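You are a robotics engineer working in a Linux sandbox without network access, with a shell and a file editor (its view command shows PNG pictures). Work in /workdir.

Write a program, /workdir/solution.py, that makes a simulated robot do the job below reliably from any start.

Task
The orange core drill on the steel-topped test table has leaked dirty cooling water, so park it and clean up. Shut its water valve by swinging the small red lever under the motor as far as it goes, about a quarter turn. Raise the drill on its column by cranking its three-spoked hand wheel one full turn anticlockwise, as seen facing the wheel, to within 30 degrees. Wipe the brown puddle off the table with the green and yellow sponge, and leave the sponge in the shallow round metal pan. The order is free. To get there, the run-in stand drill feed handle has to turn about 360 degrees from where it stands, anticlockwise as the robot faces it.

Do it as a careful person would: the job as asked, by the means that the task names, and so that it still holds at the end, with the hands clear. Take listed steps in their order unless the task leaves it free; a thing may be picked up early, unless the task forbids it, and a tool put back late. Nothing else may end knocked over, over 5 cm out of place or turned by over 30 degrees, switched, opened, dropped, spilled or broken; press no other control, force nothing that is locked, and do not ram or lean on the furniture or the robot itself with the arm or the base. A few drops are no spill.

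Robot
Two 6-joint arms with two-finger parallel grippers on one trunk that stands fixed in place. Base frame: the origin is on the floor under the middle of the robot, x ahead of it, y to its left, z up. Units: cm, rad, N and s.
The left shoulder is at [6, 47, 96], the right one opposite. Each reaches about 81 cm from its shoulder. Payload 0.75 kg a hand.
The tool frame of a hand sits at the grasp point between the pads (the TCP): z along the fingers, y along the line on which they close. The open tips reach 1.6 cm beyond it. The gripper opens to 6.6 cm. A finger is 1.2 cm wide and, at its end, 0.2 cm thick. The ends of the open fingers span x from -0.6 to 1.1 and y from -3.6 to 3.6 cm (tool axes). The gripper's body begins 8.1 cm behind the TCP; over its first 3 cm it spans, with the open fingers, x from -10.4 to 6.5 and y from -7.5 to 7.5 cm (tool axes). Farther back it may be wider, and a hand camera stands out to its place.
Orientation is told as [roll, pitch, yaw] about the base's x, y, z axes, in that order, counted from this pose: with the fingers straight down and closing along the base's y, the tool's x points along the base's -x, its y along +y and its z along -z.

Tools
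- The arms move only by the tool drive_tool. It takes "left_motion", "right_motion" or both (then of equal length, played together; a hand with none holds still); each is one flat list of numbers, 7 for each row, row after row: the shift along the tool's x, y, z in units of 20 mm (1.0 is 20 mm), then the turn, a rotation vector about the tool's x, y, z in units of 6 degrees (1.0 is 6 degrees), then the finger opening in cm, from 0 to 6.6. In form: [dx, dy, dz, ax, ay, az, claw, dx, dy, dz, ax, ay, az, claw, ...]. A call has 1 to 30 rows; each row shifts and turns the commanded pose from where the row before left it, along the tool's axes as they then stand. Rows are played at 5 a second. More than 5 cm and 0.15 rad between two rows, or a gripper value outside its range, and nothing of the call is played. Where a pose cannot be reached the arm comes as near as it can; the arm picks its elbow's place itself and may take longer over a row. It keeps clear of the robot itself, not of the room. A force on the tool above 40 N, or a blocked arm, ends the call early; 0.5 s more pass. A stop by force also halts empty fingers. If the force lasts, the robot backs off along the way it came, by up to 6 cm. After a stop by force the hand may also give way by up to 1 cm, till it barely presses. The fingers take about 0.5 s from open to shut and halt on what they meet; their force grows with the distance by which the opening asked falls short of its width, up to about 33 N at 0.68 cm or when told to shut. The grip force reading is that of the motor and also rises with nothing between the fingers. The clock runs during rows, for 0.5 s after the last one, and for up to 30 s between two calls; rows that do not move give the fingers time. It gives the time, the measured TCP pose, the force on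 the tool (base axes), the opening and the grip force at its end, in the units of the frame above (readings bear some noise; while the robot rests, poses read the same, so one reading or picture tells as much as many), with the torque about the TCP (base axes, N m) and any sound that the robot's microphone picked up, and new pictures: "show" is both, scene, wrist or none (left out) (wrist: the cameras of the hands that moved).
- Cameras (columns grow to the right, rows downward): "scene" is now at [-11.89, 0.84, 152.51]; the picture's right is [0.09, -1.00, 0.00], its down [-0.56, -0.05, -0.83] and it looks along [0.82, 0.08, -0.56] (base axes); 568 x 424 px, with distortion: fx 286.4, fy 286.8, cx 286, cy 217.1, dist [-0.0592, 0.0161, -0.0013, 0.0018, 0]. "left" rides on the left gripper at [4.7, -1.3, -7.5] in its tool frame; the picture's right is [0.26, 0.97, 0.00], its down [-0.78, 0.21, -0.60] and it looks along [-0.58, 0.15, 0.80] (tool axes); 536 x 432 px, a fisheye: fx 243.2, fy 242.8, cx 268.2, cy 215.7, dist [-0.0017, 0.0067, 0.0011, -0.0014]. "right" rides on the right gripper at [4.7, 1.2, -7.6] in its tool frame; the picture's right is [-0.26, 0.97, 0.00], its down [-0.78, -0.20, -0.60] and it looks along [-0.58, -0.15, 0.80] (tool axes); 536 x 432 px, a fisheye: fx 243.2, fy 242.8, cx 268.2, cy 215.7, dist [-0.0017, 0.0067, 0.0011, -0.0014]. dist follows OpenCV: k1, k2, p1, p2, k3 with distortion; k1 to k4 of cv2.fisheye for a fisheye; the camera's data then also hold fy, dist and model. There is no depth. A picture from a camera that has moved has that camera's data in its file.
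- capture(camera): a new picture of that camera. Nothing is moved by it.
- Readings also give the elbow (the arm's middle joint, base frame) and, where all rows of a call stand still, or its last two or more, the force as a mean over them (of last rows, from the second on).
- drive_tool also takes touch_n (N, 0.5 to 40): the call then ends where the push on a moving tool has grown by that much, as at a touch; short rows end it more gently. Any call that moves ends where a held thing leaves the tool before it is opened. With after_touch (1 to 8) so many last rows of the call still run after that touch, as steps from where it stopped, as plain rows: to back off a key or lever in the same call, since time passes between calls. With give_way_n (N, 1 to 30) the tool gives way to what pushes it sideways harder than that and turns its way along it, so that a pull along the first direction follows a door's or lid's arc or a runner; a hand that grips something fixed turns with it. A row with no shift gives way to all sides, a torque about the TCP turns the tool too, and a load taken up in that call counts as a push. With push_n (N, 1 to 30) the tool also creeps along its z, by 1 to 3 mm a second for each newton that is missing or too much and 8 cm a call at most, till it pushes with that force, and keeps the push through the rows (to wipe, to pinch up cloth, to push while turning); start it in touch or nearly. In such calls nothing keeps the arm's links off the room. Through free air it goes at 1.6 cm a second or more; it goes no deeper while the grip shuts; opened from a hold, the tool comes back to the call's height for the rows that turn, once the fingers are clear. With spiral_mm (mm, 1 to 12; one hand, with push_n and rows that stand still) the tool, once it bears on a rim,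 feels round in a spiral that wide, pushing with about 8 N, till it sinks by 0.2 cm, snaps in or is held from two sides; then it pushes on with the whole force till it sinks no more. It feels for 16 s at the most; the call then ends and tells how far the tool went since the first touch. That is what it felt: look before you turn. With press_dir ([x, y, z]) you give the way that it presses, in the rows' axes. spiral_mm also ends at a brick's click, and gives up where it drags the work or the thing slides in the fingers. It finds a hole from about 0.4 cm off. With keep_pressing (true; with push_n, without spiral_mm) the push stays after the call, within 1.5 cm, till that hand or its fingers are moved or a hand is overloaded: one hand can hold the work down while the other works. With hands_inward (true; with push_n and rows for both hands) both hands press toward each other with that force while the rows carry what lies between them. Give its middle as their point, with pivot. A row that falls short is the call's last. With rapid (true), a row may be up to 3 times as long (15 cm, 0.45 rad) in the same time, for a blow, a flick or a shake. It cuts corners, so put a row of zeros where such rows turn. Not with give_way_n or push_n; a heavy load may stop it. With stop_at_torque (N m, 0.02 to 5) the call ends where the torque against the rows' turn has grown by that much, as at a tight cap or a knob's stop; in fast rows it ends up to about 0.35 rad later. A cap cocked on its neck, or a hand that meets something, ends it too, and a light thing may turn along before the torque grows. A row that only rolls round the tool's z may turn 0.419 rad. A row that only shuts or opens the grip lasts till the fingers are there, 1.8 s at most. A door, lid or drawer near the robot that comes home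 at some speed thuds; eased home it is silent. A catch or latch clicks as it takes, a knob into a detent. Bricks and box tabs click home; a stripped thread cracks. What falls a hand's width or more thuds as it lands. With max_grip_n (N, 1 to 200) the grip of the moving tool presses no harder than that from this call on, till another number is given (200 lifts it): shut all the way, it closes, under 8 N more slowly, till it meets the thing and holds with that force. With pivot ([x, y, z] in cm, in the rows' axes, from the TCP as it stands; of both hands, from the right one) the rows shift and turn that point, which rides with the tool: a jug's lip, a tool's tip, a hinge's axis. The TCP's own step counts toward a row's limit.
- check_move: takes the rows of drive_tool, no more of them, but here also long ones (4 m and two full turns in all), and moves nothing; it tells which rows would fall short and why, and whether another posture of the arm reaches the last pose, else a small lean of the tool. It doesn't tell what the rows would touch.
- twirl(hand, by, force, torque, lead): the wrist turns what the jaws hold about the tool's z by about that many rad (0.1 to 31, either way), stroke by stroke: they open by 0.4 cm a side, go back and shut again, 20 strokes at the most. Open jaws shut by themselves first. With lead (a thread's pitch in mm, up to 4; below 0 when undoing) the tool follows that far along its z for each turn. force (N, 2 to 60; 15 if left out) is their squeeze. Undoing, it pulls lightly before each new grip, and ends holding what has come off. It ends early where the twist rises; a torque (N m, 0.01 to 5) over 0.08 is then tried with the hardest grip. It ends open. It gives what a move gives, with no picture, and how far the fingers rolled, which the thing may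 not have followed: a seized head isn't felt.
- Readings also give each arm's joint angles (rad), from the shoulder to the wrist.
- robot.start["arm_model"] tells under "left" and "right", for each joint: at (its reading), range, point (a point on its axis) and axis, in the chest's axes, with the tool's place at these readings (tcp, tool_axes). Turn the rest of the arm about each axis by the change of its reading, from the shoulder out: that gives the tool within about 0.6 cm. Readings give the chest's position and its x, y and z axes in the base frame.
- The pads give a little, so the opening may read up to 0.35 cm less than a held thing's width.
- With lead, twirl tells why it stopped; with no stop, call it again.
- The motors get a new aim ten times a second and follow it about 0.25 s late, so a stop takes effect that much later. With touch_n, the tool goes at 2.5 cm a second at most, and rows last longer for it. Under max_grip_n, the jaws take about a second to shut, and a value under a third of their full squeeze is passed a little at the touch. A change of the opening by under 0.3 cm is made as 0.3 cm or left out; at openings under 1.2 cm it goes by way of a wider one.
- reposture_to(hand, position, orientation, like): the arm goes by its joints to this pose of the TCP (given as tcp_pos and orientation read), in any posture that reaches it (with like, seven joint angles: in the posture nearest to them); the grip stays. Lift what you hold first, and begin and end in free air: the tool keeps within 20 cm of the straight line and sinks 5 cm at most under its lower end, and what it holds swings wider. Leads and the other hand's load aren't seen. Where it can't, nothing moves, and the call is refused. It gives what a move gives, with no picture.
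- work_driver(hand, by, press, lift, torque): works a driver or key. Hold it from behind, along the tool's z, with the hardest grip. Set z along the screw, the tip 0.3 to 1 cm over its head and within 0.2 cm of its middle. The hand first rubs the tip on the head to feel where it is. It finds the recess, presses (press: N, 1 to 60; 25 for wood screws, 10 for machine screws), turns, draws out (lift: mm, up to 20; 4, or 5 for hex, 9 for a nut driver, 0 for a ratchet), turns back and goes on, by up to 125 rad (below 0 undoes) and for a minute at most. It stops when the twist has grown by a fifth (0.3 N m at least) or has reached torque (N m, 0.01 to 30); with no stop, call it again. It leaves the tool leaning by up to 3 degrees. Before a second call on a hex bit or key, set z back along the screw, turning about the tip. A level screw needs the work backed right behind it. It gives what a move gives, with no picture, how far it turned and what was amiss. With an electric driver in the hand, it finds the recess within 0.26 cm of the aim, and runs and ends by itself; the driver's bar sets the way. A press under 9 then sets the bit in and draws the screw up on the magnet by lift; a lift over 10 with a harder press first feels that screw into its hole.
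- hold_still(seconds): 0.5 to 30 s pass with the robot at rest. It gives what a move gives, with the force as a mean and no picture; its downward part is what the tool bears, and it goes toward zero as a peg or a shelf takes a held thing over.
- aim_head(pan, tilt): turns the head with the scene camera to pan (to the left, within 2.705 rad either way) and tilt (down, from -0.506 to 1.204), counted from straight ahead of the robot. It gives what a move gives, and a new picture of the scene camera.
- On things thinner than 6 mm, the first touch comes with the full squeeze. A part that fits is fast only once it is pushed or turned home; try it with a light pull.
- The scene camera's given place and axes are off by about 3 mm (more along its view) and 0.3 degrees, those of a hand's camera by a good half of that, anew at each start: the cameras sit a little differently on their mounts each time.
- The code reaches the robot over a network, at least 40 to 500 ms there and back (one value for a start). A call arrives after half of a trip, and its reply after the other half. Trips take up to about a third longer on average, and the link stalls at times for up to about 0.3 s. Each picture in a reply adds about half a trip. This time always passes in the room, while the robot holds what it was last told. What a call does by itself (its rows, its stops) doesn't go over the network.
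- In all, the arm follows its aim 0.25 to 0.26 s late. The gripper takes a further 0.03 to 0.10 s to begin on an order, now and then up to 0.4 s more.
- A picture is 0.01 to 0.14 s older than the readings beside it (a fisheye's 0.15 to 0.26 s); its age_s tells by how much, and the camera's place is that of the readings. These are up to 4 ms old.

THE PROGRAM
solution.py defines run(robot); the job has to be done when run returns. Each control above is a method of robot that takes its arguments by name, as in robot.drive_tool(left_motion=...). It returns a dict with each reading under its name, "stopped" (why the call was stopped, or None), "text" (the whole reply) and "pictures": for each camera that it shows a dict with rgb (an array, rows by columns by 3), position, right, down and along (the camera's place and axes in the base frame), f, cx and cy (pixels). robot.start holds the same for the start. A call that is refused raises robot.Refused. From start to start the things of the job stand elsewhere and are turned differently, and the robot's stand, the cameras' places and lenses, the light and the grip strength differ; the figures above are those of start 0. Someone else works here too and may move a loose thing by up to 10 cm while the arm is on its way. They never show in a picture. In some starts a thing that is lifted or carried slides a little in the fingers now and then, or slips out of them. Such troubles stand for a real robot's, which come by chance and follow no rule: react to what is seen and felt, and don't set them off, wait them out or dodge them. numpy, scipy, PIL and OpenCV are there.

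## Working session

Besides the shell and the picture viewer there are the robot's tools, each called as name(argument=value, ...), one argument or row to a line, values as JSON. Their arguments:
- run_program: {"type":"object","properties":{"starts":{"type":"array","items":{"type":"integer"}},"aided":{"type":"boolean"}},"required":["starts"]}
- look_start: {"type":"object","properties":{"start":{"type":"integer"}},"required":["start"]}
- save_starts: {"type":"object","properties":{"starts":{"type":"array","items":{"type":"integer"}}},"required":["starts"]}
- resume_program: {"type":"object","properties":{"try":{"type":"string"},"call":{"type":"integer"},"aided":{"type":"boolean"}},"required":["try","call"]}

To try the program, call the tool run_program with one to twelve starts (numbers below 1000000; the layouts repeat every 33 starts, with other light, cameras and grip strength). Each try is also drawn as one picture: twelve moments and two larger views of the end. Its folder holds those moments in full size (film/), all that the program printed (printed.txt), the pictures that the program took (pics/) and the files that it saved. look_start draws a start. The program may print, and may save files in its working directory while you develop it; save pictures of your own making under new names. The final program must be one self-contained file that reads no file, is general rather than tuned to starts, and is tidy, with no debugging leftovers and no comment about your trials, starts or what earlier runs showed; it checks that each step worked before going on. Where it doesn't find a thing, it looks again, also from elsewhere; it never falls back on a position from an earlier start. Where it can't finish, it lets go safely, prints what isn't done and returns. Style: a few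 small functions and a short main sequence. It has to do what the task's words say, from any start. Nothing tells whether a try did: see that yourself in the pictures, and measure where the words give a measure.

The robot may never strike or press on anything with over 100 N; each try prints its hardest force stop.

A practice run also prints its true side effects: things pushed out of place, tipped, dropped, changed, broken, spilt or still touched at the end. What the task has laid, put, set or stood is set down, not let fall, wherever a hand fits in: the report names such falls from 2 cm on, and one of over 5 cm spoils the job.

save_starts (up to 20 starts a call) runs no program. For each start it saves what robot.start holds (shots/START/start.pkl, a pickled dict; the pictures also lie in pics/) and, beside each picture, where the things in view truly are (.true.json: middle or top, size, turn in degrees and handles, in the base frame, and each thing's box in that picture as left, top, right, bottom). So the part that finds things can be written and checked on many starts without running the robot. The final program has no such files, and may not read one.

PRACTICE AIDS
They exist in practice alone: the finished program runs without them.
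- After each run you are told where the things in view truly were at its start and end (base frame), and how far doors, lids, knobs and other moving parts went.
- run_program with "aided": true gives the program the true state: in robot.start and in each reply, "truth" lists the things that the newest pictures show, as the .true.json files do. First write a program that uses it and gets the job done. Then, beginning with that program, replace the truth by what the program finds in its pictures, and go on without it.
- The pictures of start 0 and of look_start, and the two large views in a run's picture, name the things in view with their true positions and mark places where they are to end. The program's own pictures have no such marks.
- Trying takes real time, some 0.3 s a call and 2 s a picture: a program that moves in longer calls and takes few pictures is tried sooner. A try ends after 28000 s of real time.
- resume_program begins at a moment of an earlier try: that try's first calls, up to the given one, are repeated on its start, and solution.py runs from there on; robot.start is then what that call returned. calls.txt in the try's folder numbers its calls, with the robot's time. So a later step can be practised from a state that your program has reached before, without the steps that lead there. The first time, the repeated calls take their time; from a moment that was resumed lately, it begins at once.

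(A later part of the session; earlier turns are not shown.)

```bash
cd /workdir; cut -c1-210 runs/016_start0/log.txt; echo; cut -c1-210 runs/016_start6/log.txt
```

```text
      view 1 scene scene_view<raise_drill wheel 0
   match 1.51 rival 0.98 aside 0.4 found -0.0
 14.2 r travel<stroke<rais n34 [-16.3  -7.7 104.2] lag [ 0.2 -0.1  0.5] F [-14  -8  -4] op 6.6 [ 35  28  75 115 -74  23] wheel 0 
      view 2 right hand_view<stroke<raise_drill wheel 0
   match 1.56 rival 0.57 aside 0.8 found 1.9
 16.2 r move<stroke<raise_ n6 [-11.6 -12.4 102.5] lag [ 0.3 -0.   0.3] F [-19  -8   0] op 6.6 [ 28  31  73 112 -67  22] wheel 0 
 17.0 r move<stroke<raise_ n1 [-11.6 -12.2 102.2] lag [ 0.2 -0.1  0.1] F [-18 -10  -2] op 6.6 [ 28  32  72 114 -67  21] wheel 0 
 18.7 r grip<stroke<raise_ n3 [-11.7 -12.1 101.8] lag [ 0.2 -0.2  0.5] F [-16  -8  -1] op 1.9 [ 28  32  72 114 -67  21] wheel 0 
 21.5 r crank<stroke<raise n11 [-11.7 -13.9 108.3] lag [-0.6 -1.8  5.1] F [ -1   1 -22] op 1.9 [ 29  32  72  95 -75  10] wheel -28 
   lead 1.6 turned 26.4 [-0.2 -0.  -1.6] dq [-1.1 -3.7 -0.8 -3.6 -1.4  0. ] |F| 22 [-0.3  0.8  0. ]
 24.2 r crank<stroke<raise n10 [-11.7 -12.9 114.8] lag [-1.4 -1.   5.2] F [  9   2 -17] op 1.9 [ 29  32  72  75 -80   0] wheel -56 
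   lead 0.9 turned 51.4 [-0.1  0.  -1.6] dq [-0.5 -3.5 -0.7 -4.1 -1.6  0.2] |F| 19 [-0.5  1.3 -0.3]
 26.8 r crank<stroke<raise n10 [-11.6  -9.6 120. ] lag [-1.8  0.8  4.9] F [ -2  -3 -20] op 1.9 [ 29  33  72  54 -80 -12] wheel -82 
   lead 1.3 turned 74.9 [-0.1  0.1 -1.9] dq [ 0.7 -3.3 -0.6 -4.6 -0.5  0.9] |F| 21 [-0.3  1.3 -1.2]
 29.4 r crank<stroke<raise n10 [-11.3  -4.5 123.2] lag [-2.   2.6  3.4] F [-26 -20 -22] op 1.9 [ 29  34  72  35 -75 -22] wheel -108 
   lead 1.3 turned 98.9 [ 0.1  0.2 -2.5] dq [ 1.9 -2.3 -0.5 -4.4  0.6  1.2] |F| 39 [-0.   0.8 -1.6]
 31.1 r crank<stroke<raise n5 [-11.   -0.  124.2] lag [-1.8  4.   1.3] F [-15 -21 -13] op 1.9 [ 28  34  73  20 -69 -30] wheel -129 
   lead 1.3 turned 118.9 [ 0.3  0.2 -2.9] dq [ 3.  -1.  -0.2 -3.3  1.5  0.7] |F| 29 [ 0.3  0.1 -1.8]
 32.6 r crank<stroke<raise n3 [-10.9  -0.1 124.2] lag [-0.1  0.1  1. ] F [0 0 0] op 1.9 [ 28  34  73  20 -69 -31] wheel -130 STOP 3 : F at 40 N 
 34.2 r grip<stroke<raise_ n3 [-10.9  -0.1 124.2] lag [ 0.  0. -0.] F [-7 -3 -3] op 6.6 [ 28  34  73  20 -69 -31] wheel -129 
 35.8 r stroke<raise_drill n5 [-14.9   0.2 117.6] lag [-0.7 -0.2  1.4] F [18 10 -5] op 6.6 [ 30  32  89  20 -82 -29] wheel -129 
      view 3 scene scene_view<raise_drill wheel -129
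   match 1.38 rival 1.06 aside -0.8 found 130.0
 40.4 r travel<stroke<rais n16 [-16.2  -8.5 107.7] lag [-0.  -0.3  1.5] F [ 0  1 -7] op 6.6 [ 36  28  71 109 -80  14] wheel -129 
 41.4 r move<stroke<raise_ n2 [-16.2  -8.7 109.3] lag [-0.2 -0.4  1.6] F [ 0  0 -8] op 6.6 [ 35  27  71 110 -79  14] wheel -129 
      view 4 right hand_view<stroke<raise_drill wheel -129
   match 1.57 rival 1.03 aside 0.8 found 129.4
 43.6 r move<stroke<raise_ n7 [-12.  -13.6 108. ] lag [ 0.4  0.  -0.6] F [-20  -9  -4] op 6.6 [ 28  29  69 109 -72  14] wheel -129 
 44.7 r move<stroke<raise_ n2 [-11.6 -13.5 106.8] lag [ 0.1  0.  -1.1] F [3 3 5] op 6.6 [ 28  31  69 109 -71  14] wheel -129 
 46.3 r grip<stroke<raise_ n3 [-11.5 -13.5 106.4] lag [ 0.   0.  -0.7] F [-8 -6  0] op 1.8 [ 28  31  69 108 -71  14] wheel -129 
 49.5 r crank<stroke<raise n12 [-11.6 -14.6 113.4] lag [-1.3 -1.3  5.1] F [ 20   8 -16] op 1.8 [ 28  31  69  88 -77   5] wheel -157 
   lead 1.3 turned 154.4 [ 0.1  0.  -0.9] dq [-0.5 -3.4 -0.9 -3.7 -2.  -0.5] |F| 27 [-0.2  0.5  0.1]
 52.1 r crank<stroke<raise n10 [-11.6 -12.8 119.8] lag [-1.8  0.2  5. ] F [ -6 -12 -26] op 1.8 [ 29  31  69  68 -79  -6] wheel -183 
   lead 1.3 turned 178.4 [ 0.1  0.  -1. ] dq [ 0.4 -3.  -0.9 -4.9 -1.6  0.2] |F| 29 [-0.3  0.8 -0.2]
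 54.8 r crank<stroke<raise n10 [-11.4  -8.7 124.5] lag [-2.   2.1  3.9] F [  0  -8 -18] op 1.9 [ 28  32  69  48 -76 -17] wheel -209 
   lead 2.0 turned 201.4 [ 0.2  0.1 -1.4] dq [ 1.8 -2.3 -0.8 -4.7 -0.3  1.1] |F| 20 [-0.   0.5 -0.8]
 57.4 r crank<stroke<raise n10 [-11.1  -3.6 127.1] lag [-1.9  3.9  1.7] F [-13 -20 -17] op 1.8 [ 27  32  70  29 -69 -26] wheel -233 
   lead 3.1 turned 223.9 [ 0.4  0.2 -2. ] dq [ 3.2 -0.9 -0.6 -3.3  1.   0.9] |F| 29 [ 0.3 -0.1 -1. ]
 59.0 r crank<stroke<raise n5 [-11.    0.8 127.6] lag [-1.5  4.7 -0.5] F [ -3 -18  -7] op 1.8 [ 27  32  70  15 -63 -34] wheel -253 
   lead 3.4 turned 242.9 [ 0.4  0.2 -2.5] dq [ 3.7  0.3 -0.1 -2.6  1.4  0.6] |F| 19 [ 0.4 -0.5 -0.9]
 60.9 r crank<stroke<raise n4 [-10.9   0.8 127.6] lag [-0.1  0.1  1. ] F [5 3 2] op 1.8 [ 27  32  70  16 -62 -34] wheel -253 STOP 4 : F at 40 N 
 62.3 r grip<stroke<raise_ n3 [-11.    0.8 127.6] lag [ 0.  0. -0.] F [-6 -3 -2] op 6.6 [ 27  32  70  16 -62 -34] wheel -253 
 64.2 r stroke<raise_drill n5 [-14.9   0.5 121. ] lag [-0.7 -0.2  1.3] F [19 10 -3] op 6.6 [ 29  28  88  16 -76 -32] wheel -253 
      view 5 scene scene_view<raise_drill wheel -253
   match 1.39 rival 1.05 aside -0.8 found 253.5
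 68.8 r travel<stroke<rais n16 [-16.1  -8.6 111.2] lag [-0.1 -0.4  1.5] F [-1  0 -8] op 6.6 [ 36  28  67 107 -82   8] wheel -253 
 69.9 r move<stroke<raise_ n2 [-16.4  -9.  112.9] lag [-0.1 -0.5  1.5] F [ 1  2 -7] op 6.6 [ 36  26  66 108 -82   8] wheel -253 
      view 6 right hand_view<stroke<raise_drill wheel -253
   match 1.50 rival 1.08 aside 0.4 found 251.5
 72.2 r move<stroke<raise_ n7 [-12.  -14.1 111.3] lag [ 0.3  0.1 -0.5] F [-20  -9  -5] op 6.6 [ 28  29  65 109 -74   8] wheel -253 
 73.2 r move<stroke<raise_ n2 [-11.7 -13.8 110.4] lag [ 0.1  0.3 -1.1] F [-1 -2  3] op 6.6 [ 28  30  65 109 -73   8] wheel -253 
 74.8 r grip<stroke<raise_ n3 [-11.7 -13.8 110.3] lag [ 0.1  0.3 -1. ] F [5 3 8] op 1.8 [ 28  30  65 109 -73   8] wheel -253 
 77.9 r crank<stroke<raise n12 [-11.7 -14.4 116.8] lag [-1.5 -1.3  5.2] F [ 12   5 -20] op 1.8 [ 28  30  65  89 -77  -3] wheel -279 
   lead 1.6 turned 276.0 [ 0. -0. -1.] dq [-0.4 -3.4 -1.  -4.4 -1.4 -0.1] |F| 24 [-0.3  0.6  0. ]
 80.5 r crank<stroke<raise n10 [-11.7 -12.4 123. ] lag [-2.  -0.1  5. ] F [  3  -4 -22] op 1.9 [ 29  30  65  69 -76 -13] wheel -305 
   lead 1.6 turned 300.0 [ 0.   0.  -1.2] dq [ 0.4 -2.9 -1.2 -4.9 -1.1  0.5] |F| 23 [-0.4  0.9 -0.4]
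 83.4 r crank<stroke<raise n10 [-11.5  -8.2 127.7] lag [-2.1  1.9  3.9] F [ -4 -10 -21] op 1.9 [ 28  30  66  48 -72 -22] wheel -331 
   lead 2.0 turned 323.5 [ 0.1  0.1 -1.6] dq [ 1.7 -2.2 -1.3 -4.4  0.3  0.8] |F| 23 [-0.1  0.7 -1. ]
 86.0 r crank<stroke<raise n10 [-11.2  -2.7 130.2] lag [-1.8  3.5  1.6] F [-19 -20 -20] op 1.9 [ 28  30  66  29 -63 -30] wheel -357 
   lead 1.6 turned 348.0 [ 0.3  0.1 -2.1] dq [ 2.7 -0.8 -0.8 -3.2  1.   0.6] |F| 34 [ 0.2  0.2 -1.2]
 87.2 r crank<stroke<raise n5 [-11.1  -1.8 130.3] lag [-1.5  5.3  0.7] F [-1  0  0] op 1.9 [ 28  30  66  26 -62 -32] wheel -362 STOP 4 : F at 40 N 
   lead 1.6 turned 351.5 [ 0.3  0.2 -2.2] dq [ 0.1 -0.1  0.2 -0.1 -0.1  0.2] |F| 1 [ 0.3  0.1 -1.2]
 88.8 r crank<stroke<raise n6 [-11.1  -1.8 130.4] lag [-1.5  5.3  0.7] F [-4 -1 -1] op 1.9 [ 28  30  66  26 -62 -32] wheel -362 STOP 4 : F at 40 N 
   lead 1.6 turned 351.5 [ 0.4  0.2 -2.2] dq [ 0.  -0.1  0.2 -0.1 -0.2  0.1] |F| 4 [ 0.3  0.1 -1.2]
 90.2 r crank<stroke<raise n6 [-11.   -1.5 130.4] lag [-1.6  5.   0.6] F [-4 -1 -1] op 1.9 [ 28  30  66  25 -61 -32] wheel -363 STOP 4 : F at 40 N 
   lead 1.6 turned 352.5 [ 0.4  0.2 -2.2] dq [ 0.1 -0.1  0.1 -0.  -0.1  0. ] |F| 4 [ 0.4 -0.  -1.2]
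 91.9 r crank<stroke<raise n6 [-11.   -1.1 130.5] lag [-1.6  4.6  0.6] F [2 2 1] op 1.9 [ 27  30  66  23 -61 -32] wheel -364 STOP 6 : F at 40 N 
   lead 1.6 turned 354.5 [ 0.4  0.2 -2.2] dq [ 0.1 -0.2  0.3 -0.1 -0.1  0.2] |F| 3 [ 0.4 -0.1 -1.2]
 93.2 r crank<stroke<raise n1 [-11.   -1.1 130.5] lag [-0. -0.  1.] F [-6 -2 -3] op 1.9 [ 28  30  66  24 -61 -33] wheel -364 STOP 1 : F at 40 N 
 95.0 r grip<stroke<raise_ n3 [-11.   -1.2 130.5] lag [-0.  0.  0.] F [-1  0 -2] op 6.6 [ 28  30  66  24 -61 -33] wheel -364 
 96.7 r stroke<raise_drill n5 [-14.9  -0.6 124. ] lag [-0.8 -0.2  1.4] F [19 11 -1] op 6.6 [ 30  26  85  24 -74 -30] wheel -364 
      view 7 scene scene_view<raise_drill wheel -364
   match 1.35 rival 1.04 aside -0.4 found 364.0

      view 1 scene scene_view<raise_drill wheel 0
   match 1.35 rival 0.91 aside -1.2 found -0.4
 19.4 r travel<stroke<rais n49 [-16.2  -7.7 104.7] lag [ 0.1 -0.1 -0. ] F [ 1 -7  6] op 6.6 [  25  -54  152  122 -104   38] wheel 0 
      view 2 right hand_view<stroke<raise_drill wheel 0
   match 1.06 rival 0.67 aside -0.0 found 0.1
 21.7 r move<stroke<raise_ n7 [-11.7 -12.2 101.4] lag [ 0.1 -0.  -0.2] F [-8 -1  6] op 6.6 [-15 -52 159 113 -67  25] wheel 0 
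 23.2 r grip<stroke<raise_ n3 [-11.7 -12.2 101.3] lag [ 0.1 -0.  -0.1] F [-3  7  4] op 2.2 [-15 -51 159 112 -67  25] wheel 2 
 25.7 r crank<stroke<raise n10 [-11.6 -14.1 106.3] lag [-0.1 -1.2  3.5] F [-4  8  0] op 2.1 [-13 -52 158  99 -76  19] wheel -17 STOP 10 : F at 41 N 
   lead 2.0 turned 19.6 [ 0.  -0.1 -1.2] dq [ 0.2  0.   0.2  0.  -0.2  0. ] |F| 9 [-0.2  0.3  0.2]
 27.2 r crank<stroke<raise n11 [-11.5 -14.4 107.5] lag [-0.4 -0.3  8. ] F [-5  5 -1] op 2.1 [-14 -52 158  95 -77  16] wheel -21 STOP 5 : F at 42 N 
   lead 2.0 turned 24.1 [ 0.1 -0.1 -1.1] dq [ 0.3  0.1  0.2 -0.  -0.3  0.3] |F| 7 [-0.2  0.2  0.2]
 30.0 r crank<stroke<raise n11 [-11.6 -14.  115. ] lag [-0.4 -0.2  1.8] F [-10  20 -20] op 2.1 [-14 -51 159  74 -83   6] wheel -46 
   lead 0.3 turned 50.6 [ 0.2  0.  -0.6] dq [-1.1 -0.5 -0.9 -3.2 -0.8  0.1] |F| 30 [-0.1  0.3  0.1]
 32.6 r crank<stroke<raise n10 [-11.8 -10.9 121.1] lag [-0.1  0.9  1.3] F [ -4  -6 -19] op 2.1 [-15 -51 159  53 -83  -7] wheel -68 
   lead 0.3 turned 74.6 [ 0.1  0.1 -0.2] dq [ 0.4 -0.  -0.6 -3.3 -0.3  0.1] |F| 21 [-0.   0.   0.1]
 35.5 r crank<stroke<raise n10 [-12.   -5.9 125.4] lag [ 0.3  1.9 -0.3] F [  8 -15   5] op 2.1 [-16 -51 158  35 -79 -19] wheel -90 
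   lead 0.6 turned 98.1 [-0.1 -0.1  0.2] dq [ 2.1  0.5  0.9 -3.   0.8 -0.2] |F| 17 [ 0.2 -0.   0.6]
 36.9 r crank<stroke<raise n5 [-12.1  -3.7 126.5] lag [ 0.7  4.9 -1.3] F [-2  2 -4] op 2.1 [-16 -52 157  28 -76 -24] wheel -99 STOP 5 : F at 43 N 
   lead 0.6 turned 106.6 [-0.2 -0.   0.3] dq [ 0.  -0.   0.1 -0.1 -0.2  0. ] |F| 5 [ 0.2 -0.1  0.8]
 38.7 r crank<stroke<raise n6 [-12.1  -1.1 126.8] lag [ 0.7  2.3 -1.7] F [ 14 -16  20] op 2.2 [-17 -52 157  20 -72 -28] wheel -108 
   lead 2.5 turned 116.1 [-0.2 -0.   0.1] dq [ 2.8  1.6  1.7 -2.1  1.3 -1.6] |F| 29 [ 0.2 -0.2  0.9]
 39.9 r crank<stroke<raise n3 [-12.2  -1.  126.9] lag [ 0.  -0.   0.9] F [-20   4 -28] op 2.2 [-17 -53 157  20 -70 -28] wheel -108 
 41.7 r grip<stroke<raise_ n3 [-12.1  -1.2 127.6] lag [0.  0.1 0.2] F [-6 -2 -4] op 6.6 [-17 -53 156  20 -70 -28] wheel -108 
 43.3 r stroke<raise_drill n5 [-16.2  -0.5 122.5] lag [-0.3 -0.3 -0.1] F [8 6 3] op 6.6 [  6 -58 167  31 -85 -46] wheel -108 
      view 3 scene scene_view<raise_drill wheel -108
   match 1.26 rival 0.90 aside -0.8 found 108.6
 50.5 r travel<stroke<rais n28 [-16.2  -6.7 106.2] lag [ 0.1  0.1 -0.1] F [ 0 -5  3] op 6.6 [  23  -57  147  125 -102   38] wheel -108 
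      view 4 right hand_view<stroke<raise_drill wheel -108
   match 1.18 rival 0.75 aside -1.6 found 109.2
 52.6 r move<stroke<raise_ n7 [-11.7 -10.  102.2] lag [ 0.2 -0.3 -0.2] F [-6  0  7] op 6.6 [-14 -53 154 122 -67  25] wheel -108 
 54.1 r grip<stroke<raise_ n3 [-11.5 -10.1 102.1] lag [ 0.1 -0.2 -0.2] F [-4 -4  2] op 2.2 [-14 -53 154 122 -67  25] wheel -108 
 56.9 r crank<stroke<raise n11 [-11.4 -13.3 108.1] lag [-0.3 -1.1  1.7] F [ -9  21 -13] op 2.2 [-12 -53 153 104 -76  16] wheel -132 
   lead 0.9 turned 134.7 [ 0.1 -0.1 -1.7] dq [-2.1 -0.6 -0.5 -3.6 -1.  -0.5] |F| 26 [-0.2  0.3  0.3]
 59.5 r crank<stroke<raise n10 [-11.3 -14.1 115. ] lag [-0.7 -0.8  1.7] F [ -2  10 -11] op 2.1 [-12 -53 153  84 -81   4] wheel -156 
   lead -0.1 turned 160.2 [ 0.4  0.1 -1.2] dq [-1.6 -0.7 -0.6 -3.2 -1.4 -0.3] |F| 15 [-0.1  0.3  0.3]
 62.1 r crank<stroke<raise n10 [-11.4 -12.1 121.5] lag [-0.6  0.   1.5] F [ -6  12 -15] op 2.0 [-12 -52 153  63 -82  -8] wheel -178 
   lead -0.4 turned 184.7 [ 0.4  0.1 -0.9] dq [-0.6 -0.5 -0.6 -3.4 -0.6 -0.3] |F| 20 [0.  0.3 0.2]
 64.7 r crank<stroke<raise n10 [-11.6  -8.1 126.2] lag [-0.1  1.4  0.8] F [ 15 -15  -1] op 2.0 [-14 -52 153  45 -78 -19] wheel -199 
   lead 0.6 turned 207.2 [ 0.2  0.  -0.6] dq [ 1.4 -0.1  0.1 -3.6  0.3 -0.8] |F| 21 [0.1 0.  0.2]
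 67.2 r crank<stroke<raise n10 [-11.7  -4.1 128.8] lag [ 0.3  3.4 -0.6] F [-1 -2 -1] op 2.0 [-15 -52 152  32 -72 -27] wheel -216 STOP 10 : F at 53 N 
   lead 0.6 turned 224.7 [ 0.2 -0.  -0.2] dq [ 0.3  0.1  0.1  0.1 -0.5 -0.2] |F| 2 [0.3 0.  0.7]
 68.6 r crank<stroke<raise n6 [-11.7  -4.  128.8] lag [ 0.4  3.8 -0.7] F [ 0 -1 -2] op 2.0 [-15 -52 152  32 -72 -28] wheel -217 STOP 4 : F at 47 N 
   lead 0.6 turned 224.7 [ 0.1  0.  -0.2] dq [ 0.1 -0.   0.2  0.  -0.2 -0. ] |F| 2 [ 0.2 -0.1  0.7]
 70.0 r crank<stroke<raise n6 [-11.7  -3.7 128.9] lag [ 0.4  3.5 -0.8] F [ 1 -1  2] op 2.0 [-15 -52 152  31 -72 -28] wheel -218 STOP 5 : F at 52 N 
   lead 0.6 turned 225.7 [ 0.1  0.1 -0.2] dq [ 0.2  0.   0.2  0.1 -0.2 -0.1] |F| 2 [ 0.2 -0.   0.7]
 71.5 r crank<stroke<raise n6 [-11.8  -3.5 129. ] lag [ 0.4  3.3 -0.8] F [-1 -4  0] op 2.0 [-15 -52 152  30 -71 -28] wheel -218 STOP 5 : F at 54 N 
   lead 0.6 turned 226.7 [ 0.1  0.  -0.2] dq [ 0.3 -0.   0.1  0.1 -0.4 -0.2] |F| 4 [ 0.2 -0.   0.7]
 72.9 r crank<stroke<raise n6 [-11.8  -3.5 128.9] lag [ 0.4  3.3 -0.8] F [-1 -4 -1] op 2.0 [-15 -52 152  30 -71 -28] wheel -218 STOP 5 : F at 44 N 
   lead 0.6 turned 226.7 [ 0.1  0.  -0.2] dq [ 0.5  0.   0.1  0.3 -0.5 -0.4] |F| 4 [0.2 0.  0.7]
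 73.7 r crank<stroke<raise n1 [-11.6  -3.5 129. ] lag [-0.1  0.   1. ] F [-14  -1 -28] op 1.9 [-14 -53 152  31 -71 -29] wheel -218 
 75.3 r grip<stroke<raise_ n3 [-11.7  -3.4 129.6] lag [-0.1 -0.1  0.3] F [-2  0 -7] op 6.5 [-14 -53 151  31 -70 -30] wheel -218 
 76.9 r stroke<raise_drill n5 [-16.   -2.  124.8] lag [-0.1 -0.1 -0.1] F [8 6 4] op 6.5 [ 13 -57 162  39 -90 -48] wheel -218 
      view 5 scene scene_view<raise_drill wheel -218
   match 1.06 rival 0.87 aside -1.6 found 219.8
 84.9 r travel<stroke<rais n28 [-16.1  -5.4 108.6] lag [ 0.1  0.  -0.4] F [ 2 -7  3] op 6.5 [  22  -58  140  128 -101   38] wheel -218 
      view 6 right hand_view<stroke<raise_drill wheel -218
   match 1.13 rival 0.48 aside -0.0 found 217.3
 87.0 r move<stroke<raise_ n7 [-11.4  -8.  103.3] lag [ 0.   0.1 -0.4] F [-6  0  5] op 6.5 [-15 -54 149 132 -65  23] wheel -218 
 88.4 r grip<stroke<raise_ n3 [-11.4  -7.9 103.2] lag [-0.   0.  -0.4] F [-2 -3  3] op 2.2 [-15 -54 149 132 -64  23] wheel -217 
 91.0 r crank<stroke<raise n10 [-11.3 -11.9 108.1] lag [-0.4 -1.6  1.4] F [-14  27  -5] op 2.2 [-13 -55 148 114 -73  14] wheel -240 
   lead 1.3 turned 242.3 [ 0.2 -0.  -2.1] dq [-2.2 -0.3 -0.3 -3.8 -1.7  0.3] |F| 31 [-0.3  0.1  0.5]
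 93.6 r crank<stroke<raise n10 [-11.1 -14.2 114.7] lag [-1.  -1.3  1.5] F [ 1 17 -9] op 2.0 [-14 -54 148  94 -77   4] wheel -265 
   lead -0.1 turned 268.3 [ 0.6  0.  -1.4] dq [-1.6 -0.6 -0.4 -3.2 -2.5 -0.3] |F| 19 [-0.2  0.2  0.4]
 96.2 r crank<stroke<raise n10 [-11.2 -13.4 121.5] lag [-1.  -0.7  1.7] F [ -6  18 -14] op 1.9 [-13 -54 148  73 -79  -7] wheel -288 
   lead -0.8 turned 293.3 [ 0.5  0.1 -1.1] dq [-1.5 -0.9 -0.6 -3.4 -1.  -0.3] |F| 23 [-0.   0.4  0.2]
 98.8 r crank<stroke<raise n10 [-11.4 -10.2 126.9] lag [-0.6  0.6  1.4] F [ 11 -12 -11] op 1.9 [-15 -54 149  54 -75 -17] wheel -309 
   lead -0.1 turned 316.3 [ 0.4  0.  -0.8] dq [ 0.3 -0.6 -0.3 -3.6  0.1 -0.8] |F| 20 [0.1 0.2 0.1]
101.4 r crank<stroke<raise n10 [-11.5  -5.5 130.8] lag [ 0.   1.9 -0.1] F [ 22 -28  14] op 1.9 [-16 -54 148  37 -68 -26] wheel -330 
   lead 1.3 turned 338.3 [ 0.3  0.  -0.5] dq [ 1.7 -0.   1.1 -3.8  1.2 -0.6] |F| 38 [0.3 0.1 0.5]
102.7 r crank<stroke<raise n5 [-11.6  -3.8 131.6] lag [ 0.4  4.8 -0.9] F [-2 -2 -2] op 1.9 [-16 -54 147  31 -65 -29] wheel -337 STOP 4 : F at 52 N 
   lead 1.3 turned 345.3 [ 0.2  0.  -0.5] dq [ 0.2  0.   0.1  0.1 -0.3 -0.2] |F| 3 [ 0.3 -0.   0.7]
103.9 r crank<stroke<raise n6 [-11.6  -3.7 131.6] lag [ 0.5  4.7 -1. ] F [-3  1 -1] op 1.9 [-16 -54 147  31 -65 -29] wheel -338 STOP 3 : F at 52 N 
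   lead 1.3 turned 345.8 [ 0.2  0.  -0.4] dq [ 0.1 -0.   0.   0.  -0.1 -0. ] |F| 3 [ 0.2 -0.   0.7]
105.4 r crank<stroke<raise n6 [-11.6  -3.5 131.6] lag [ 0.5  4.4 -1. ] F [-1 -6 -2] op 1.9 [-16 -54 147  31 -65 -30] wheel -338 STOP 4 : F at 48 N 
   lead 1.3 turned 346.8 [ 0.2 -0.  -0.5] dq [ 0.2  0.1  0.1 -0.  -0.3 -0. ] |F| 6 [0.2 0.  0.7]
106.9 r crank<stroke<raise n6 [-11.6  -2.5 131.8] lag [ 0.5  3.5 -1.2] F [-5  1 -2] op 2.0 [-17 -54 147  27 -62 -29] wheel -342 STOP 5 : F at 53 N 
   lead 1.3 turned 350.3 [ 0.2  0.  -0.6] dq [ 0.4 -0.   0.1  0.2 -0.3 -0.4] |F| 5 [ 0.2 -0.2  0.7]
108.1 r crank<stroke<raise n6 [-11.6  -2.6 131.8] lag [ 0.5  3.6 -1.2] F [-1  1  0] op 1.9 [-17 -54 147  28 -63 -30] wheel -342 STOP 3 : F at 47 N 
   lead 1.3 turned 349.8 [ 0.2  0.1 -0.6] dq [ 0.1  0.1  0.1  0.  -0.2  0.1] |F| 2 [ 0.2 -0.1  0.7]
109.5 r crank<stroke<raise n6 [-11.6  -2.2 131.9] lag [ 0.5  3.2 -1.2] F [-3  0  0] op 1.9 [-16 -54 147  27 -63 -31] wheel -343 STOP 5 : F at 59 N 
   lead 1.3 turned 351.3 [ 0.1  0.  -0.6] dq [ 0.3 -0.   0.1  0.2 -0.4 -0.2] |F| 3 [ 0.2 -0.   0.7]
110.8 r crank<stroke<raise n6 [-11.6  -2.2 131.9] lag [ 0.5  3.2 -1.2] F [-2  1 -1] op 1.9 [-16 -54 147  27 -63 -30] wheel -343 STOP 4 : F at 51 N 
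   lead 1.3 turned 351.3 [ 0.1  0.  -0.6] dq [ 0.3 -0.   0.1  0.2 -0.3 -0.3] |F| 2 [ 0.2 -0.   0.7]
112.2 r crank<stroke<raise n6 [-11.6  -1.9 131.9] lag [ 0.4  2.8 -1.3] F [14 -4 18] op 1.9 [-16 -54 147  26 -62 -31] wheel -344 STOP 5 : F at 56 N 
   lead 1.3 turned 352.8 [ 0.2  0.  -0.6] dq [ 0.  -0.   0.2 -0.  -0.3  0.1] |F| 23 [ 0.2 -0.1  0.7]
113.0 r crank<stroke<raise n1 [-11.5  -1.9 132. ] lag [-0.1  0.1  0.9] F [-16   3 -27] op 1.9 [-16 -54 147  27 -61 -32] wheel -344 
114.4 r grip<stroke<raise_ n3 [-11.7  -2.1 132.7] lag [0.1 0.3 0.2] F [-6 -8 -5] op 6.6 [-16 -54 146  27 -61 -32] wheel -344 
116.0 r stroke<raise_drill n5 [-15.9  -1.2 127.7] lag [-0.1 -0.  -0.1] F [7 4 5] op 6.6 [  9 -61 157  36 -78 -52] wheel -344 
      view 7 scene scene_view<raise_drill wheel -344
   match 1.08 rival 0.92 aside -0.8 found 344.8
117.4 r travel<stroke<rais n2 [-16.7  -3.2 127.2] lag [ 0.3  0.4 -0. ] F [ -2 -12  -1] op 6.6 [ 16 -60 157  41 -89 -53] wheel -344 
      view 8 right hand_view<stroke<raise_drill wheel -344
   match 1.17 rival 0.84 aside 1.2 found 353.8
119.5 r move<stroke<raise_ n7 [-11.9  -1.9 132.8] lag [0.3 0.3 0.1] F [-9 -1 -7] op 6.6 [-15 -55 146  28 -60 -35] wheel -344 
121.1 r grip<stroke<raise_ n3 [-11.9  -2.1 132.9] lag [ 0.3  0.6 -0. ] F [-4 -8  0] op 1.9 [-15 -54 145  28 -60 -35] wheel -344 
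122.9 r crank<stroke<raise n6 [-11.9  -0.9 133.3] lag [ 0.4  2.1 -0.5] F [  5 -20   7] op 1.9 [-15 -54 145  25 -59 -36] wheel -348 
   lead 2.2 turned 356.8 [ 0.1 -0.   0.6] dq [ 1.3  0.8  0.7 -3.9  1.7 -0.3] |F| 21 [0.1 0.  0.1]
123.9 r crank<stroke<raise n2 [-11.7  -1.  133.4] lag [-0.1  0.1  0.9] F [-18   3 -28] op 1.9 [-15 -55 145  26 -57 -36] wheel -349 
125.5 r grip<stroke<raise_ n3 [-11.9  -1.2 134.1] lag [0.  0.3 0.1] F [-3 -7 -6] op 6.6 [-15 -55 144  26 -57 -36] wheel -349 
127.2 r stroke<raise_drill n5 [-16.2  -0.6 129.2] lag [-0.1  0.  -0.3] F [6 4 5] op 6.6 [ 10 -62 155  35 -74 -58] wheel -349 
      view 9 scene scene_view<raise_drill wheel -349
   match 1.21 rival 0.88 aside -0.8 found 349.3
```

```bash
cd /workdir; for s in 20 28; do grep -v "lead\|match" runs/016_start$s/log.txt | sed -e 's/<stroke<rais[e_]*//' | cut -c1-170; echo; done
```

```text
      view 1 scene scene_view<raise_drill wheel 0
  9.3 r travel n29 [-16.4  -7.6 104.3] lag [ 0.3 -0.2  0.4] F [-19 -13  -3] op 6.6 [ 32  35  62 116 -72  16] wheel 0 
      view 2 right hand_viewdrill wheel 0
 12.2 r move n6 [-11.3 -11.7 101.5] lag [ 0.1 -0.1  0.1] F [-10  -5   0] op 6.6 [ 25  42  54 118 -66  15] wheel 0 
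 14.1 r grip n3 [-11.3 -11.7 101.4] lag [ 0.1 -0.1  0.2] F [-10  -5   0] op 2.1 [ 25  42  54 118 -66  15] wheel 0 
 17.1 r crank n11 [-11.4 -13.7 107.3] lag [-1.1 -2.5  5.6] F [ 28  12 -15] op 2.1 [ 26  43  54  99 -72   4] wheel -25 
 20.0 r crank n10 [-11.3 -13.3 113.5] lag [-2.  -1.3  6.3] F [ -8 -12 -23] op 2.1 [ 26  43  54  79 -74  -6] wheel -50 
 23.0 r crank n10 [-11.2 -10.6 118.8] lag [-2.5  0.7  6.1] F [-10 -11 -21] op 2.1 [ 26  44  54  58 -74 -14] wheel -75 
 25.9 r crank n10 [-11.   -5.7 122.7] lag [-2.5  2.6  4.3] F [-16 -14 -19] op 2.2 [ 25  44  54  38 -68 -23] wheel -101 
 28.1 r crank n10 [-10.9  -2.5 123.8] lag [-2.   6.7  1.7] F [13  5  4] op 2.2 [ 25  44  54  26 -64 -27] wheel -116 STOP 7 : F at 40 N 
 30.4 r crank n7 [-10.9  -0.6 124.1] lag [-2.   5.1  1.3] F [-16 -21 -16] op 2.2 [ 24  44  54  19 -61 -29] wheel -124 
 32.0 r crank n4 [-10.8  -0.6 124.1] lag [-0. -0.  1.] F [-32 -11 -15] op 2.2 [ 25  44  54  19 -61 -30] wheel -125 
 33.7 r grip n3 [-10.8  -0.8 124.5] lag [-0.1  0.2  0.6] F [-2  0 -3] op 6.6 [ 24  44  53  20 -61 -29] wheel -124 
 35.7 r stroke<raise_drill n5 [-14.8  -0.5 118.4] lag [-0.7  0.   1.4] F [21 10 -5] op 6.6 [ 27  39  74  19 -76 -26] wheel -124 
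      view 3 scene scene_view<raise_drill wheel -124
 41.1 r travel n17 [-16.1  -7.9 106.4] lag [-0.  -0.3  1.9] F [ 0  2 -6] op 6.6 [ 32  37  56 116 -76  10] wheel -124 
 42.4 r move n2 [-16.3  -8.2 108.5] lag [-0.1 -0.4  2. ] F [ 7  5 -4] op 6.6 [ 32  35  55 115 -76  10] wheel -124 
      view 4 right hand_viewdrill wheel -124
 45.3 r move n7 [-11.9 -12.6 106.5] lag [ 0.4 -0.  -0.3] F [-24  -9  -5] op 6.6 [ 25  39  52 117 -69   8] wheel -124 
 46.6 r move n2 [-11.4 -12.5 105.1] lag [ 0.2  0.  -0.3] F [-23 -12  -4] op 6.6 [ 25  42  50 117 -70   7] wheel -124 
 48.4 r grip n3 [-11.4 -12.5 105.1] lag [ 0.1  0.  -0.3] F [-23 -11   0] op 2.2 [ 25  42  50 117 -70   7] wheel -124 
 51.7 r crank n12 [-11.4 -14.1 110.4] lag [-1.6 -2.2  6.9] F [ 0 -1 -1] op 2.2 [ 25  42  50  99 -73  -1] wheel -146 STOP 12 : F at 40 N 
 55.0 r crank n12 [-11.4 -13.6 116.8] lag [-2.1 -0.9  6.2] F [  0  -9 -25] op 2.2 [ 26  42  49  79 -74  -9] wheel -171 
 57.9 r crank n10 [-11.3 -10.8 122. ] lag [-2.5  1.4  5.8] F [  5  -8 -20] op 2.2 [ 26  43  50  59 -71 -17] wheel -195 
 60.7 r crank n10 [-11.1  -6.8 125.5] lag [-2.4  4.1  4.3] F [17  7  6] op 2.2 [ 25  43  50  42 -66 -24] wheel -216 STOP 10 : F at 40 N 
 62.4 r crank n11 [-11.1  -5.9 126. ] lag [-1.8  9.3  2.6] F [-5 -4  1] op 2.2 [ 25  43  50  38 -65 -26] wheel -221 STOP 5 : F at 40 N 
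 65.0 r crank n11 [-11.   -2.4 127.2] lag [-1.8  7.   0.9] F [21  9  9] op 2.2 [ 25  43  50  25 -60 -29] wheel -236 STOP 9 : F at 40 N 
 67.4 r crank n7 [-11.    0.  127.5] lag [-1.7  5.4  0.2] F [ -5 -18  -8] op 2.2 [ 24  43  50  17 -56 -31] wheel -247 
 68.7 r crank n4 [-11.   -0.  127.5] lag [-0.  0.  1.] F [18  7  3] op 2.2 [ 24  43  50  17 -56 -31] wheel -247 STOP 3 : F at 40 N 
 70.4 r grip n3 [-10.9   0.  127.5] lag [-0. -0.  0.] F [6 3 0] op 6.6 [ 24  43  50  17 -56 -31] wheel -247 
 72.2 r stroke<raise_drill n5 [-14.9   0.1 120.8] lag [-0.6 -0.3  1.3] F [21 10 -4] op 6.6 [ 26  36  74  16 -71 -29] wheel -247 
      view 5 scene scene_view<raise_drill wheel -247
 77.6 r travel n17 [-16.6  -8.4 112.3] lag [ 0.4 -0.1 -0.8] F [-21 -12  -7] op 6.6 [ 32  36  49 114 -80   2] wheel -247 
      view 6 right hand_viewdrill wheel -247
 80.4 r move n7 [-11.7 -13.  108.8] lag [ 0.5 -0.  -0.8] F [-24 -11  -6] op 6.6 [ 25  41  45 116 -73   2] wheel -247 
 82.2 r grip n3 [-11.6 -12.9 108.7] lag [ 0.3 -0.1 -0.6] F [-20  -8   0] op 2.2 [ 25  41  45 117 -72   2] wheel -247 
 84.5 r crank n12 [-11.6 -13.6 110.8] lag [-1.6 -2.6 10.1] F [5 3 3] op 2.2 [ 25  41  45 109 -73  -3] wheel -255 STOP 7 : F at 40 N 
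 86.8 r crank n12 [-11.6 -14.1 113. ] lag [-2.  -1.6 10.3] F [-3 -3  0] op 2.2 [ 25  41  45 102 -73  -6] wheel -264 STOP 8 : F at 40 N 
 90.2 r crank n12 [-11.5 -13.7 119. ] lag [-2.2 -1.   6.6] F [-7 -5 -3] op 2.2 [ 26  41  45  83 -72 -16] wheel -288 STOP 12 : F at 40 N 
 92.5 r crank n12 [-11.5 -13.  121.2] lag [-2.4  2.7  9.1] F [ 1 -2  1] op 2.2 [ 26  41  45  76 -71 -19] wheel -297 STOP 8 : F at 40 N 
 95.4 r crank n12 [-11.5 -11.1 124.6] lag [-2.4  2.9  6.8] F [7 3 3] op 2.2 [ 26  41  46  63 -68 -23] wheel -313 STOP 11 : F at 40 N 
 97.2 r crank n11 [-11.5 -10.3 125.5] lag [-2.1  6.6  6.8] F [10  3  4] op 2.2 [ 26  42  46  59 -67 -25] wheel -318 STOP 5 : F at 40 N 
 98.7 r crank n11 [-11.4 -10.1 125.7] lag [-2.   7.8  6.7] F [ 0 -2  1] op 2.2 [ 26  42  46  58 -67 -25] wheel -319 STOP 4 : F at 40 N 
101.1 r crank n11 [-11.4  -7.9 127.7] lag [-2.   5.9  4.7] F [22  9  9] op 2.2 [ 25  42  47  48 -63 -27] wheel -331 STOP 8 : F at 40 N 
102.8 r crank n11 [-11.4  -7.  128.4] lag [-1.6  8.5  3.5] F [18  8  8] op 2.2 [ 25  42  46  46 -62 -29] wheel -335 STOP 5 : F at 40 N 
104.5 r crank n11 [-11.4  -6.4 128.8] lag [-1.5  9.1  2.7] F [12  3  5] op 2.2 [ 25  42  47  41 -61 -29] wheel -339 STOP 5 : F at 40 N 
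106.2 r crank n11 [-11.4  -5.7 129.1] lag [-1.4  9.3  2. ] F [26 10 11] op 2.2 [ 25  42  47  39 -60 -30] wheel -342 STOP 5 : F at 40 N 
107.9 r crank n11 [-11.3  -4.8 129.5] lag [-1.4  8.8  1.5] F [1 1 2] op 2.2 [ 25  42  47  36 -58 -31] wheel -346 STOP 5 : F at 40 N 
109.3 r crank n7 [-11.3  -4.7 129.6] lag [-1.4  8.7  1.4] F [14  6  6] op 2.2 [ 25  42  46  36 -58 -31] wheel -346 STOP 3 : F at 40 N 
111.5 r crank n7 [-11.2  -2.  130.5] lag [-1.5  6.   0.5] F [12  4  8] op 2.2 [ 25  42  46  27 -54 -33] wheel -358 STOP 7 : F at 40 N 
113.8 r crank n7 [-11.2  -1.  130.6] lag [-1.5  4.9  0.4] F [15  7  5] op 2.2 [ 25  42  46  23 -52 -33] wheel -362 STOP 7 : F at 40 N 
115.2 r crank n1 [-11.   -1.  130.7] lag [-0.2  0.1  0.9] F [12  5  5] op 2.2 [ 25  42  45  24 -51 -34] wheel -362 STOP 1 : F at 40 N 
117.4 r grip n3 [-11.   -1.1 130.7] lag [-0.  0.  0.] F [2 1 0] op 6.6 [ 25  42  45  24 -51 -34] wheel -362 
119.3 r stroke<raise_drill n5 [-15.   -0.4 123.9] lag [-0.7 -0.4  1.6] F [23 11 -1] op 6.6 [ 27  34  71  21 -67 -29] wheel -362 
      view 7 scene scene_view<raise_drill wheel -362

      view 1 scene scene_view<raise_drill wheel 0
  7.3 l travel n18 [-16.2  -7.8 104.3] lag [ 0.  -0.1  0.4] F [-5 15 -1] op 6.6 [-28  23  82  61  32  35] wheel 0 
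      view 2 left hand_viewdrill wheel 0
 10.0 l move n6 [-11.9 -12.  102. ] lag [ 0.3 -0.1  0.4] F [-8 18  0] op 6.6 [-25  34  68  55  30  44] wheel 0 
 11.1 l move n1 [-11.8 -11.7 101.5] lag [0.3 0.1 0.3] F [-3  9  1] op 6.6 [-25  35  67  53  31  46] wheel 0 
 13.1 l grip n3 [-11.8 -11.6 101.4] lag [ 0.3 -0.   0.4] F [-4  8  2] op 2.2 [-25  35  67  53  31  46] wheel 1 
 16.1 l crank n11 [-11.4 -13.9 106.9] lag [-0.9 -0.2  7.4] F [0 2 1] op 2.2 [-25  34  67  81  23   5] wheel -22 STOP 11 : F at 43 N 
 18.4 l crank n12 [-11.2 -14.4 109.6] lag [-0.7  1.5 11.8] F [-5  8 -1] op 2.1 [-24  34  68 108  22 -26] wheel -31 STOP 8 : F at 42 N 
 20.2 l crank n12 [-11.2 -14.4 110.7] lag [-0.7  2.8 13.4] F [-1 -1  0] op 2.1 [-24  34  69 118  24 -39] wheel -35 STOP 5 : F at 40 N 
 22.0 l crank n12 [-11.2 -14.4 111.7] lag [-0.7  3.4 13.3] F [-3  2 -1] op 2.1 [-24  34  69 127  26 -50] wheel -38 STOP 5 : F at 40 N 
 23.7 l crank n12 [-11.2 -14.3 112.4] lag [-0.6  4.  13.4] F [-3  4 -1] op 2.1 [-24  34  69 130  27 -54] wheel -41 STOP 5 : F at 40 N 
 25.6 l crank n12 [-11.2 -14.1 113.2] lag [-0.6  4.3 13. ] F [-5  9 -2] op 2.1 [-24  34  69 134  29 -60] wheel -44 STOP 5 : F at 40 N 
 27.3 l crank n12 [-11.2 -14.  113.9] lag [-0.5  4.8 12.9] F [-5  8 -1] op 2.1 [-24  34  70 136  31 -63] wheel -46 STOP 5 : F at 40 N 
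 29.1 l crank n12 [-11.2 -13.8 114.5] lag [-0.5  5.1 12.6] F [-2  3 -2] op 2.1 [-24  34  70 138  33 -67] wheel -48 STOP 5 : F at 40 N 
 30.8 l crank n12 [-11.2 -13.7 115. ] lag [-0.4  5.4 12.5] F [-3  4 -2] op 2.1 [-24  34  70 139  34 -69] wheel -50 STOP 5 : F at 40 N 
 32.6 l crank n12 [-11.2 -13.4 115.7] lag [-0.4  5.5 12. ] F [-1  1 -2] op 2.1 [-24  34  70 141  36 -72] wheel -53 STOP 5 : F at 40 N 
 34.5 l crank n12 [-11.3 -13.  116.6] lag [-0.3  5.7 11.4] F [-2  3 -3] op 2.1 [-24  34  70 143  39 -76] wheel -57 STOP 6 : F at 40 N 
 36.3 l crank n12 [-11.3 -12.6 117.5] lag [-0.3  6.1 10.9] F [ 1  0 -2] op 2.1 [-24  34  70 145  42 -78] wheel -60 STOP 5 : F at 40 N 
 38.1 l crank n12 [-11.3 -12.1 118.3] lag [-0.2  6.5 10.4] F [-3  7 -3] op 2.1 [-24  34  70 145  44 -81] wheel -63 STOP 5 : F at 40 N 
 39.9 l crank n12 [-11.3 -11.9 118.8] lag [-0.1  7.1 10.2] F [1 0 0] op 2.1 [-24  34  70 146  46 -82] wheel -65 STOP 5 : F at 40 N 
 41.5 l crank n12 [-11.3 -11.6 119.2] lag [-0.1  7.3  9.8] F [-2  4 -1] op 2.1 [-24  34  69 146  48 -84] wheel -67 STOP 5 : F at 40 N 
 43.3 l crank n12 [-11.2 -11.1 119.9] lag [-0.1  7.3  9.2] F [-1  6 -3] op 2.1 [-24  34  69 146  50 -85] wheel -70 STOP 5 : F at 40 N 
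 45.2 l crank n12 [-11.2 -10.3 120.8] lag [-0.   7.3  8.4] F [-1 -1 -2] op 2.1 [-24  34  69 147  53 -88] wheel -74 STOP 6 : F at 40 N 
 47.2 l crank n12 [-11.2  -9.5 121.7] lag [0.1 7.5 7.5] F [-4  4 -2] op 2.1 [-24  34  69 147  57 -90] wheel -79 STOP 6 : F at 40 N 
 50.5 l crank n12 [-11.3  -3.6 125.3] lag [0.3 2.7 3.7] F [ -3   5 -14] op 2.0 [ -24   34   68  145   76 -104] wheel -104 
 52.4 l crank n5 [-11.3  -0.1 126.1] lag [0.6 2.4 1.9] F [ 0 -2 -5] op 2.0 [ -24   34   68  142   85 -112] wheel -118 
 53.6 l crank n2 [-11.3  -0.4 126.1] lag [-0.1  0.3  1. ] F [-14  30 -15] op 2.0 [ -25   34   67  141   84 -111] wheel -118 
 55.5 l grip n3 [-11.4  -0.6 126.5] lag [0.1 0.5 0.6] F [-4 10 -5] op 6.6 [ -25   34   66  142   84 -111] wheel -118 
 57.4 l stroke<raise_drill n5 [-15.9  -0.3 121.6] lag [-0.   0.3  0.2] F [  5 -14   1] op 6.6 [ -29   34   77  141   95 -114] wheel -118 
      view 3 scene scene_view<raise_drill wheel -118
 63.4 l travel n20 [-16.1  -8.  106. ] lag [-0.   0.4  1.3] F [  3 -18  -1] op 6.6 [-28  23  78  54  36  46] wheel -118 
 64.7 l move n2 [-16.3  -7.4 107.4] lag [0.1 0.3 1.3] F [  4 -22   1] op 6.6 [-28  21  79  53  35  46] wheel -118 
      view 4 left hand_viewdrill wheel -118
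 67.6 l move n7 [-11.7 -11.  105.1] lag [ 0.3 -0.3 -0.4] F [-8 20 -2] op 6.6 [-25  32  65  48  34  54] wheel -118 
 68.9 l move n2 [-11.4 -11.2 103.7] lag [ 0.2 -0.3 -0.6] F [-7 21 -3] op 6.6 [-25  34  64  47  35  55] wheel -118 
 70.7 l grip n3 [-11.4 -11.2 103.6] lag [ 0.2 -0.3 -0.5] F [-7 21  0] op 2.2 [-24  34  64  46  36  57] wheel -116 
 74.0 l crank n12 [-10.9 -14.  110.6] lag [-1.7 -0.2  5.6] F [ -9  30 -17] op 2.0 [-24  33  63  74  22  13] wheel -145 
 76.9 l crank n10 [-10.5 -14.  117.8] lag [-1.5  1.2  6.4] F [ -4  14 -21] op 1.9 [-23  33  64 129  26 -55] wheel -170 
 79.8 l crank n10 [-10.5 -10.9 123.8] lag [-1.2  2.1  5.9] F [ -5  13 -24] op 1.8 [-23  33  64 145  45 -83] wheel -193 
 82.7 l crank n10 [-10.5  -5.5 127.9] lag [-0.7  2.3  3.9] F [ 14 -21  -3] op 1.8 [-23  33  64 147  64 -98] wheel -217 
 84.6 l crank n5 [-10.6  -0.6 129.4] lag [-0.2  1.8  1.8] F [ 16 -24   6] op 1.8 [ -23   33   64  144   78 -109] wheel -236 
 85.9 l crank n2 [-10.5  -0.9 129.3] lag [-0.1  0.3  1.1] F [-12  23 -14] op 1.8 [ -23   33   63  143   77 -108] wheel -236 
 87.8 l grip n3 [-10.7  -1.  129.8] lag [0.1 0.4 0.6] F [-2  5 -5] op 6.6 [ -23   33   63  143   77 -108] wheel -235 
 89.7 l stroke<raise_drill n5 [-14.9  -1.1 123.8] lag [-0.3  0.9  1.3] F [  7 -21  -1] op 6.6 [ -28   33   75  143   89 -111] wheel -235 
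      view 5 scene scene_view<raise_drill wheel -235
 95.7 l travel n20 [-16.2  -7.7 108.4] lag [0.1 0.4 1.5] F [  3 -15  -1] op 6.6 [-29  22  74  48  41  54] wheel -235 
 97.0 l move n2 [-16.2  -7.3 109.8] lag [0.1 0.4 1.9] F [ 1 -5 -4] op 6.6 [-28  21  74  46  40  56] wheel -235 
      view 6 left hand_viewdrill wheel -235
 99.9 l move n7 [-11.5 -10.8 107.6] lag [ 0.3 -0.1 -0.6] F [-9 22 -6] op 6.6 [-24  32  59  41  40  63] wheel -235 
101.2 l move n2 [-11.4 -10.8 106.6] lag [ 0.2 -0.  -1.2] F [ 2 -3  5] op 6.6 [-24  33  60  42  40  63] wheel -235 
102.4 l move n1 [-11.6 -10.7 106. ] lag [ 0.1 -0.1 -1.1] F [ 2 -1  4] op 6.6 [-24  33  60  40  41  65] wheel -235 
104.2 l grip n3 [-11.6 -10.7 106. ] lag [ 0.1 -0.1 -1. ] F [-1  9  1] op 2.2 [-24  33  60  40  41  64] wheel -233 
107.5 l crank n12 [-11.2 -13.7 113.3] lag [-1.5  0.1  5.2] F [  0   0 -10] op 2.1 [-24  32  59  61  24  28] wheel -264 
109.8 l crank n10 [-10.8 -14.2 117.1] lag [-1.2  1.7  9.5] F [-2  7 -2] op 2.0 [-24  32  60  90  20 -10] wheel -277 STOP 7 : F at 42 N 
113.1 l crank n12 [-10.7 -12.7 124.1] lag [-1.2  2.   6.1] F [ -3   8 -22] op 1.9 [-23  32  60 136  31 -67] wheel -302 
115.9 l crank n10 [-10.7  -8.5 129. ] lag [-0.8  2.7  5.1] F [  0  -2 -19] op 1.9 [-23  32  60 144  50 -87] wheel -325 
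118.9 l crank n10 [-10.8  -2.6 131.9] lag [-0.3  2.4  2.8] F [ 5 -4 -7] op 1.9 [ -23   32   60  144   69 -102] wheel -349 
120.8 l crank n5 [-10.8  -0.8 132.3] lag [-0.1  2.1  2.1] F [ 8 -9 -2] op 1.9 [ -23   32   60  143   74 -106] wheel -356 
122.3 l crank n2 [-10.7  -1.1 132.2] lag [-0.1  0.3  1.1] F [ 4 -9  5] op 1.8 [ -24   33   59  142   73 -105] wheel -355 STOP 2 : F at 40 N 
124.2 l grip n3 [-10.7  -1.1 132.2] lag [-0. -0.  0.] F [ 2 -3  2] op 6.6 [ -24   32   59  142   73 -105] wheel -355 
126.1 l stroke<raise_drill n5 [-15.1  -1.1 126. ] lag [-0.3  0.5  1. ] F [  7 -21   0] op 6.6 [ -28   31   74  142   85 -109] wheel -355 
      view 7 scene scene_view<raise_drill wheel -355
```

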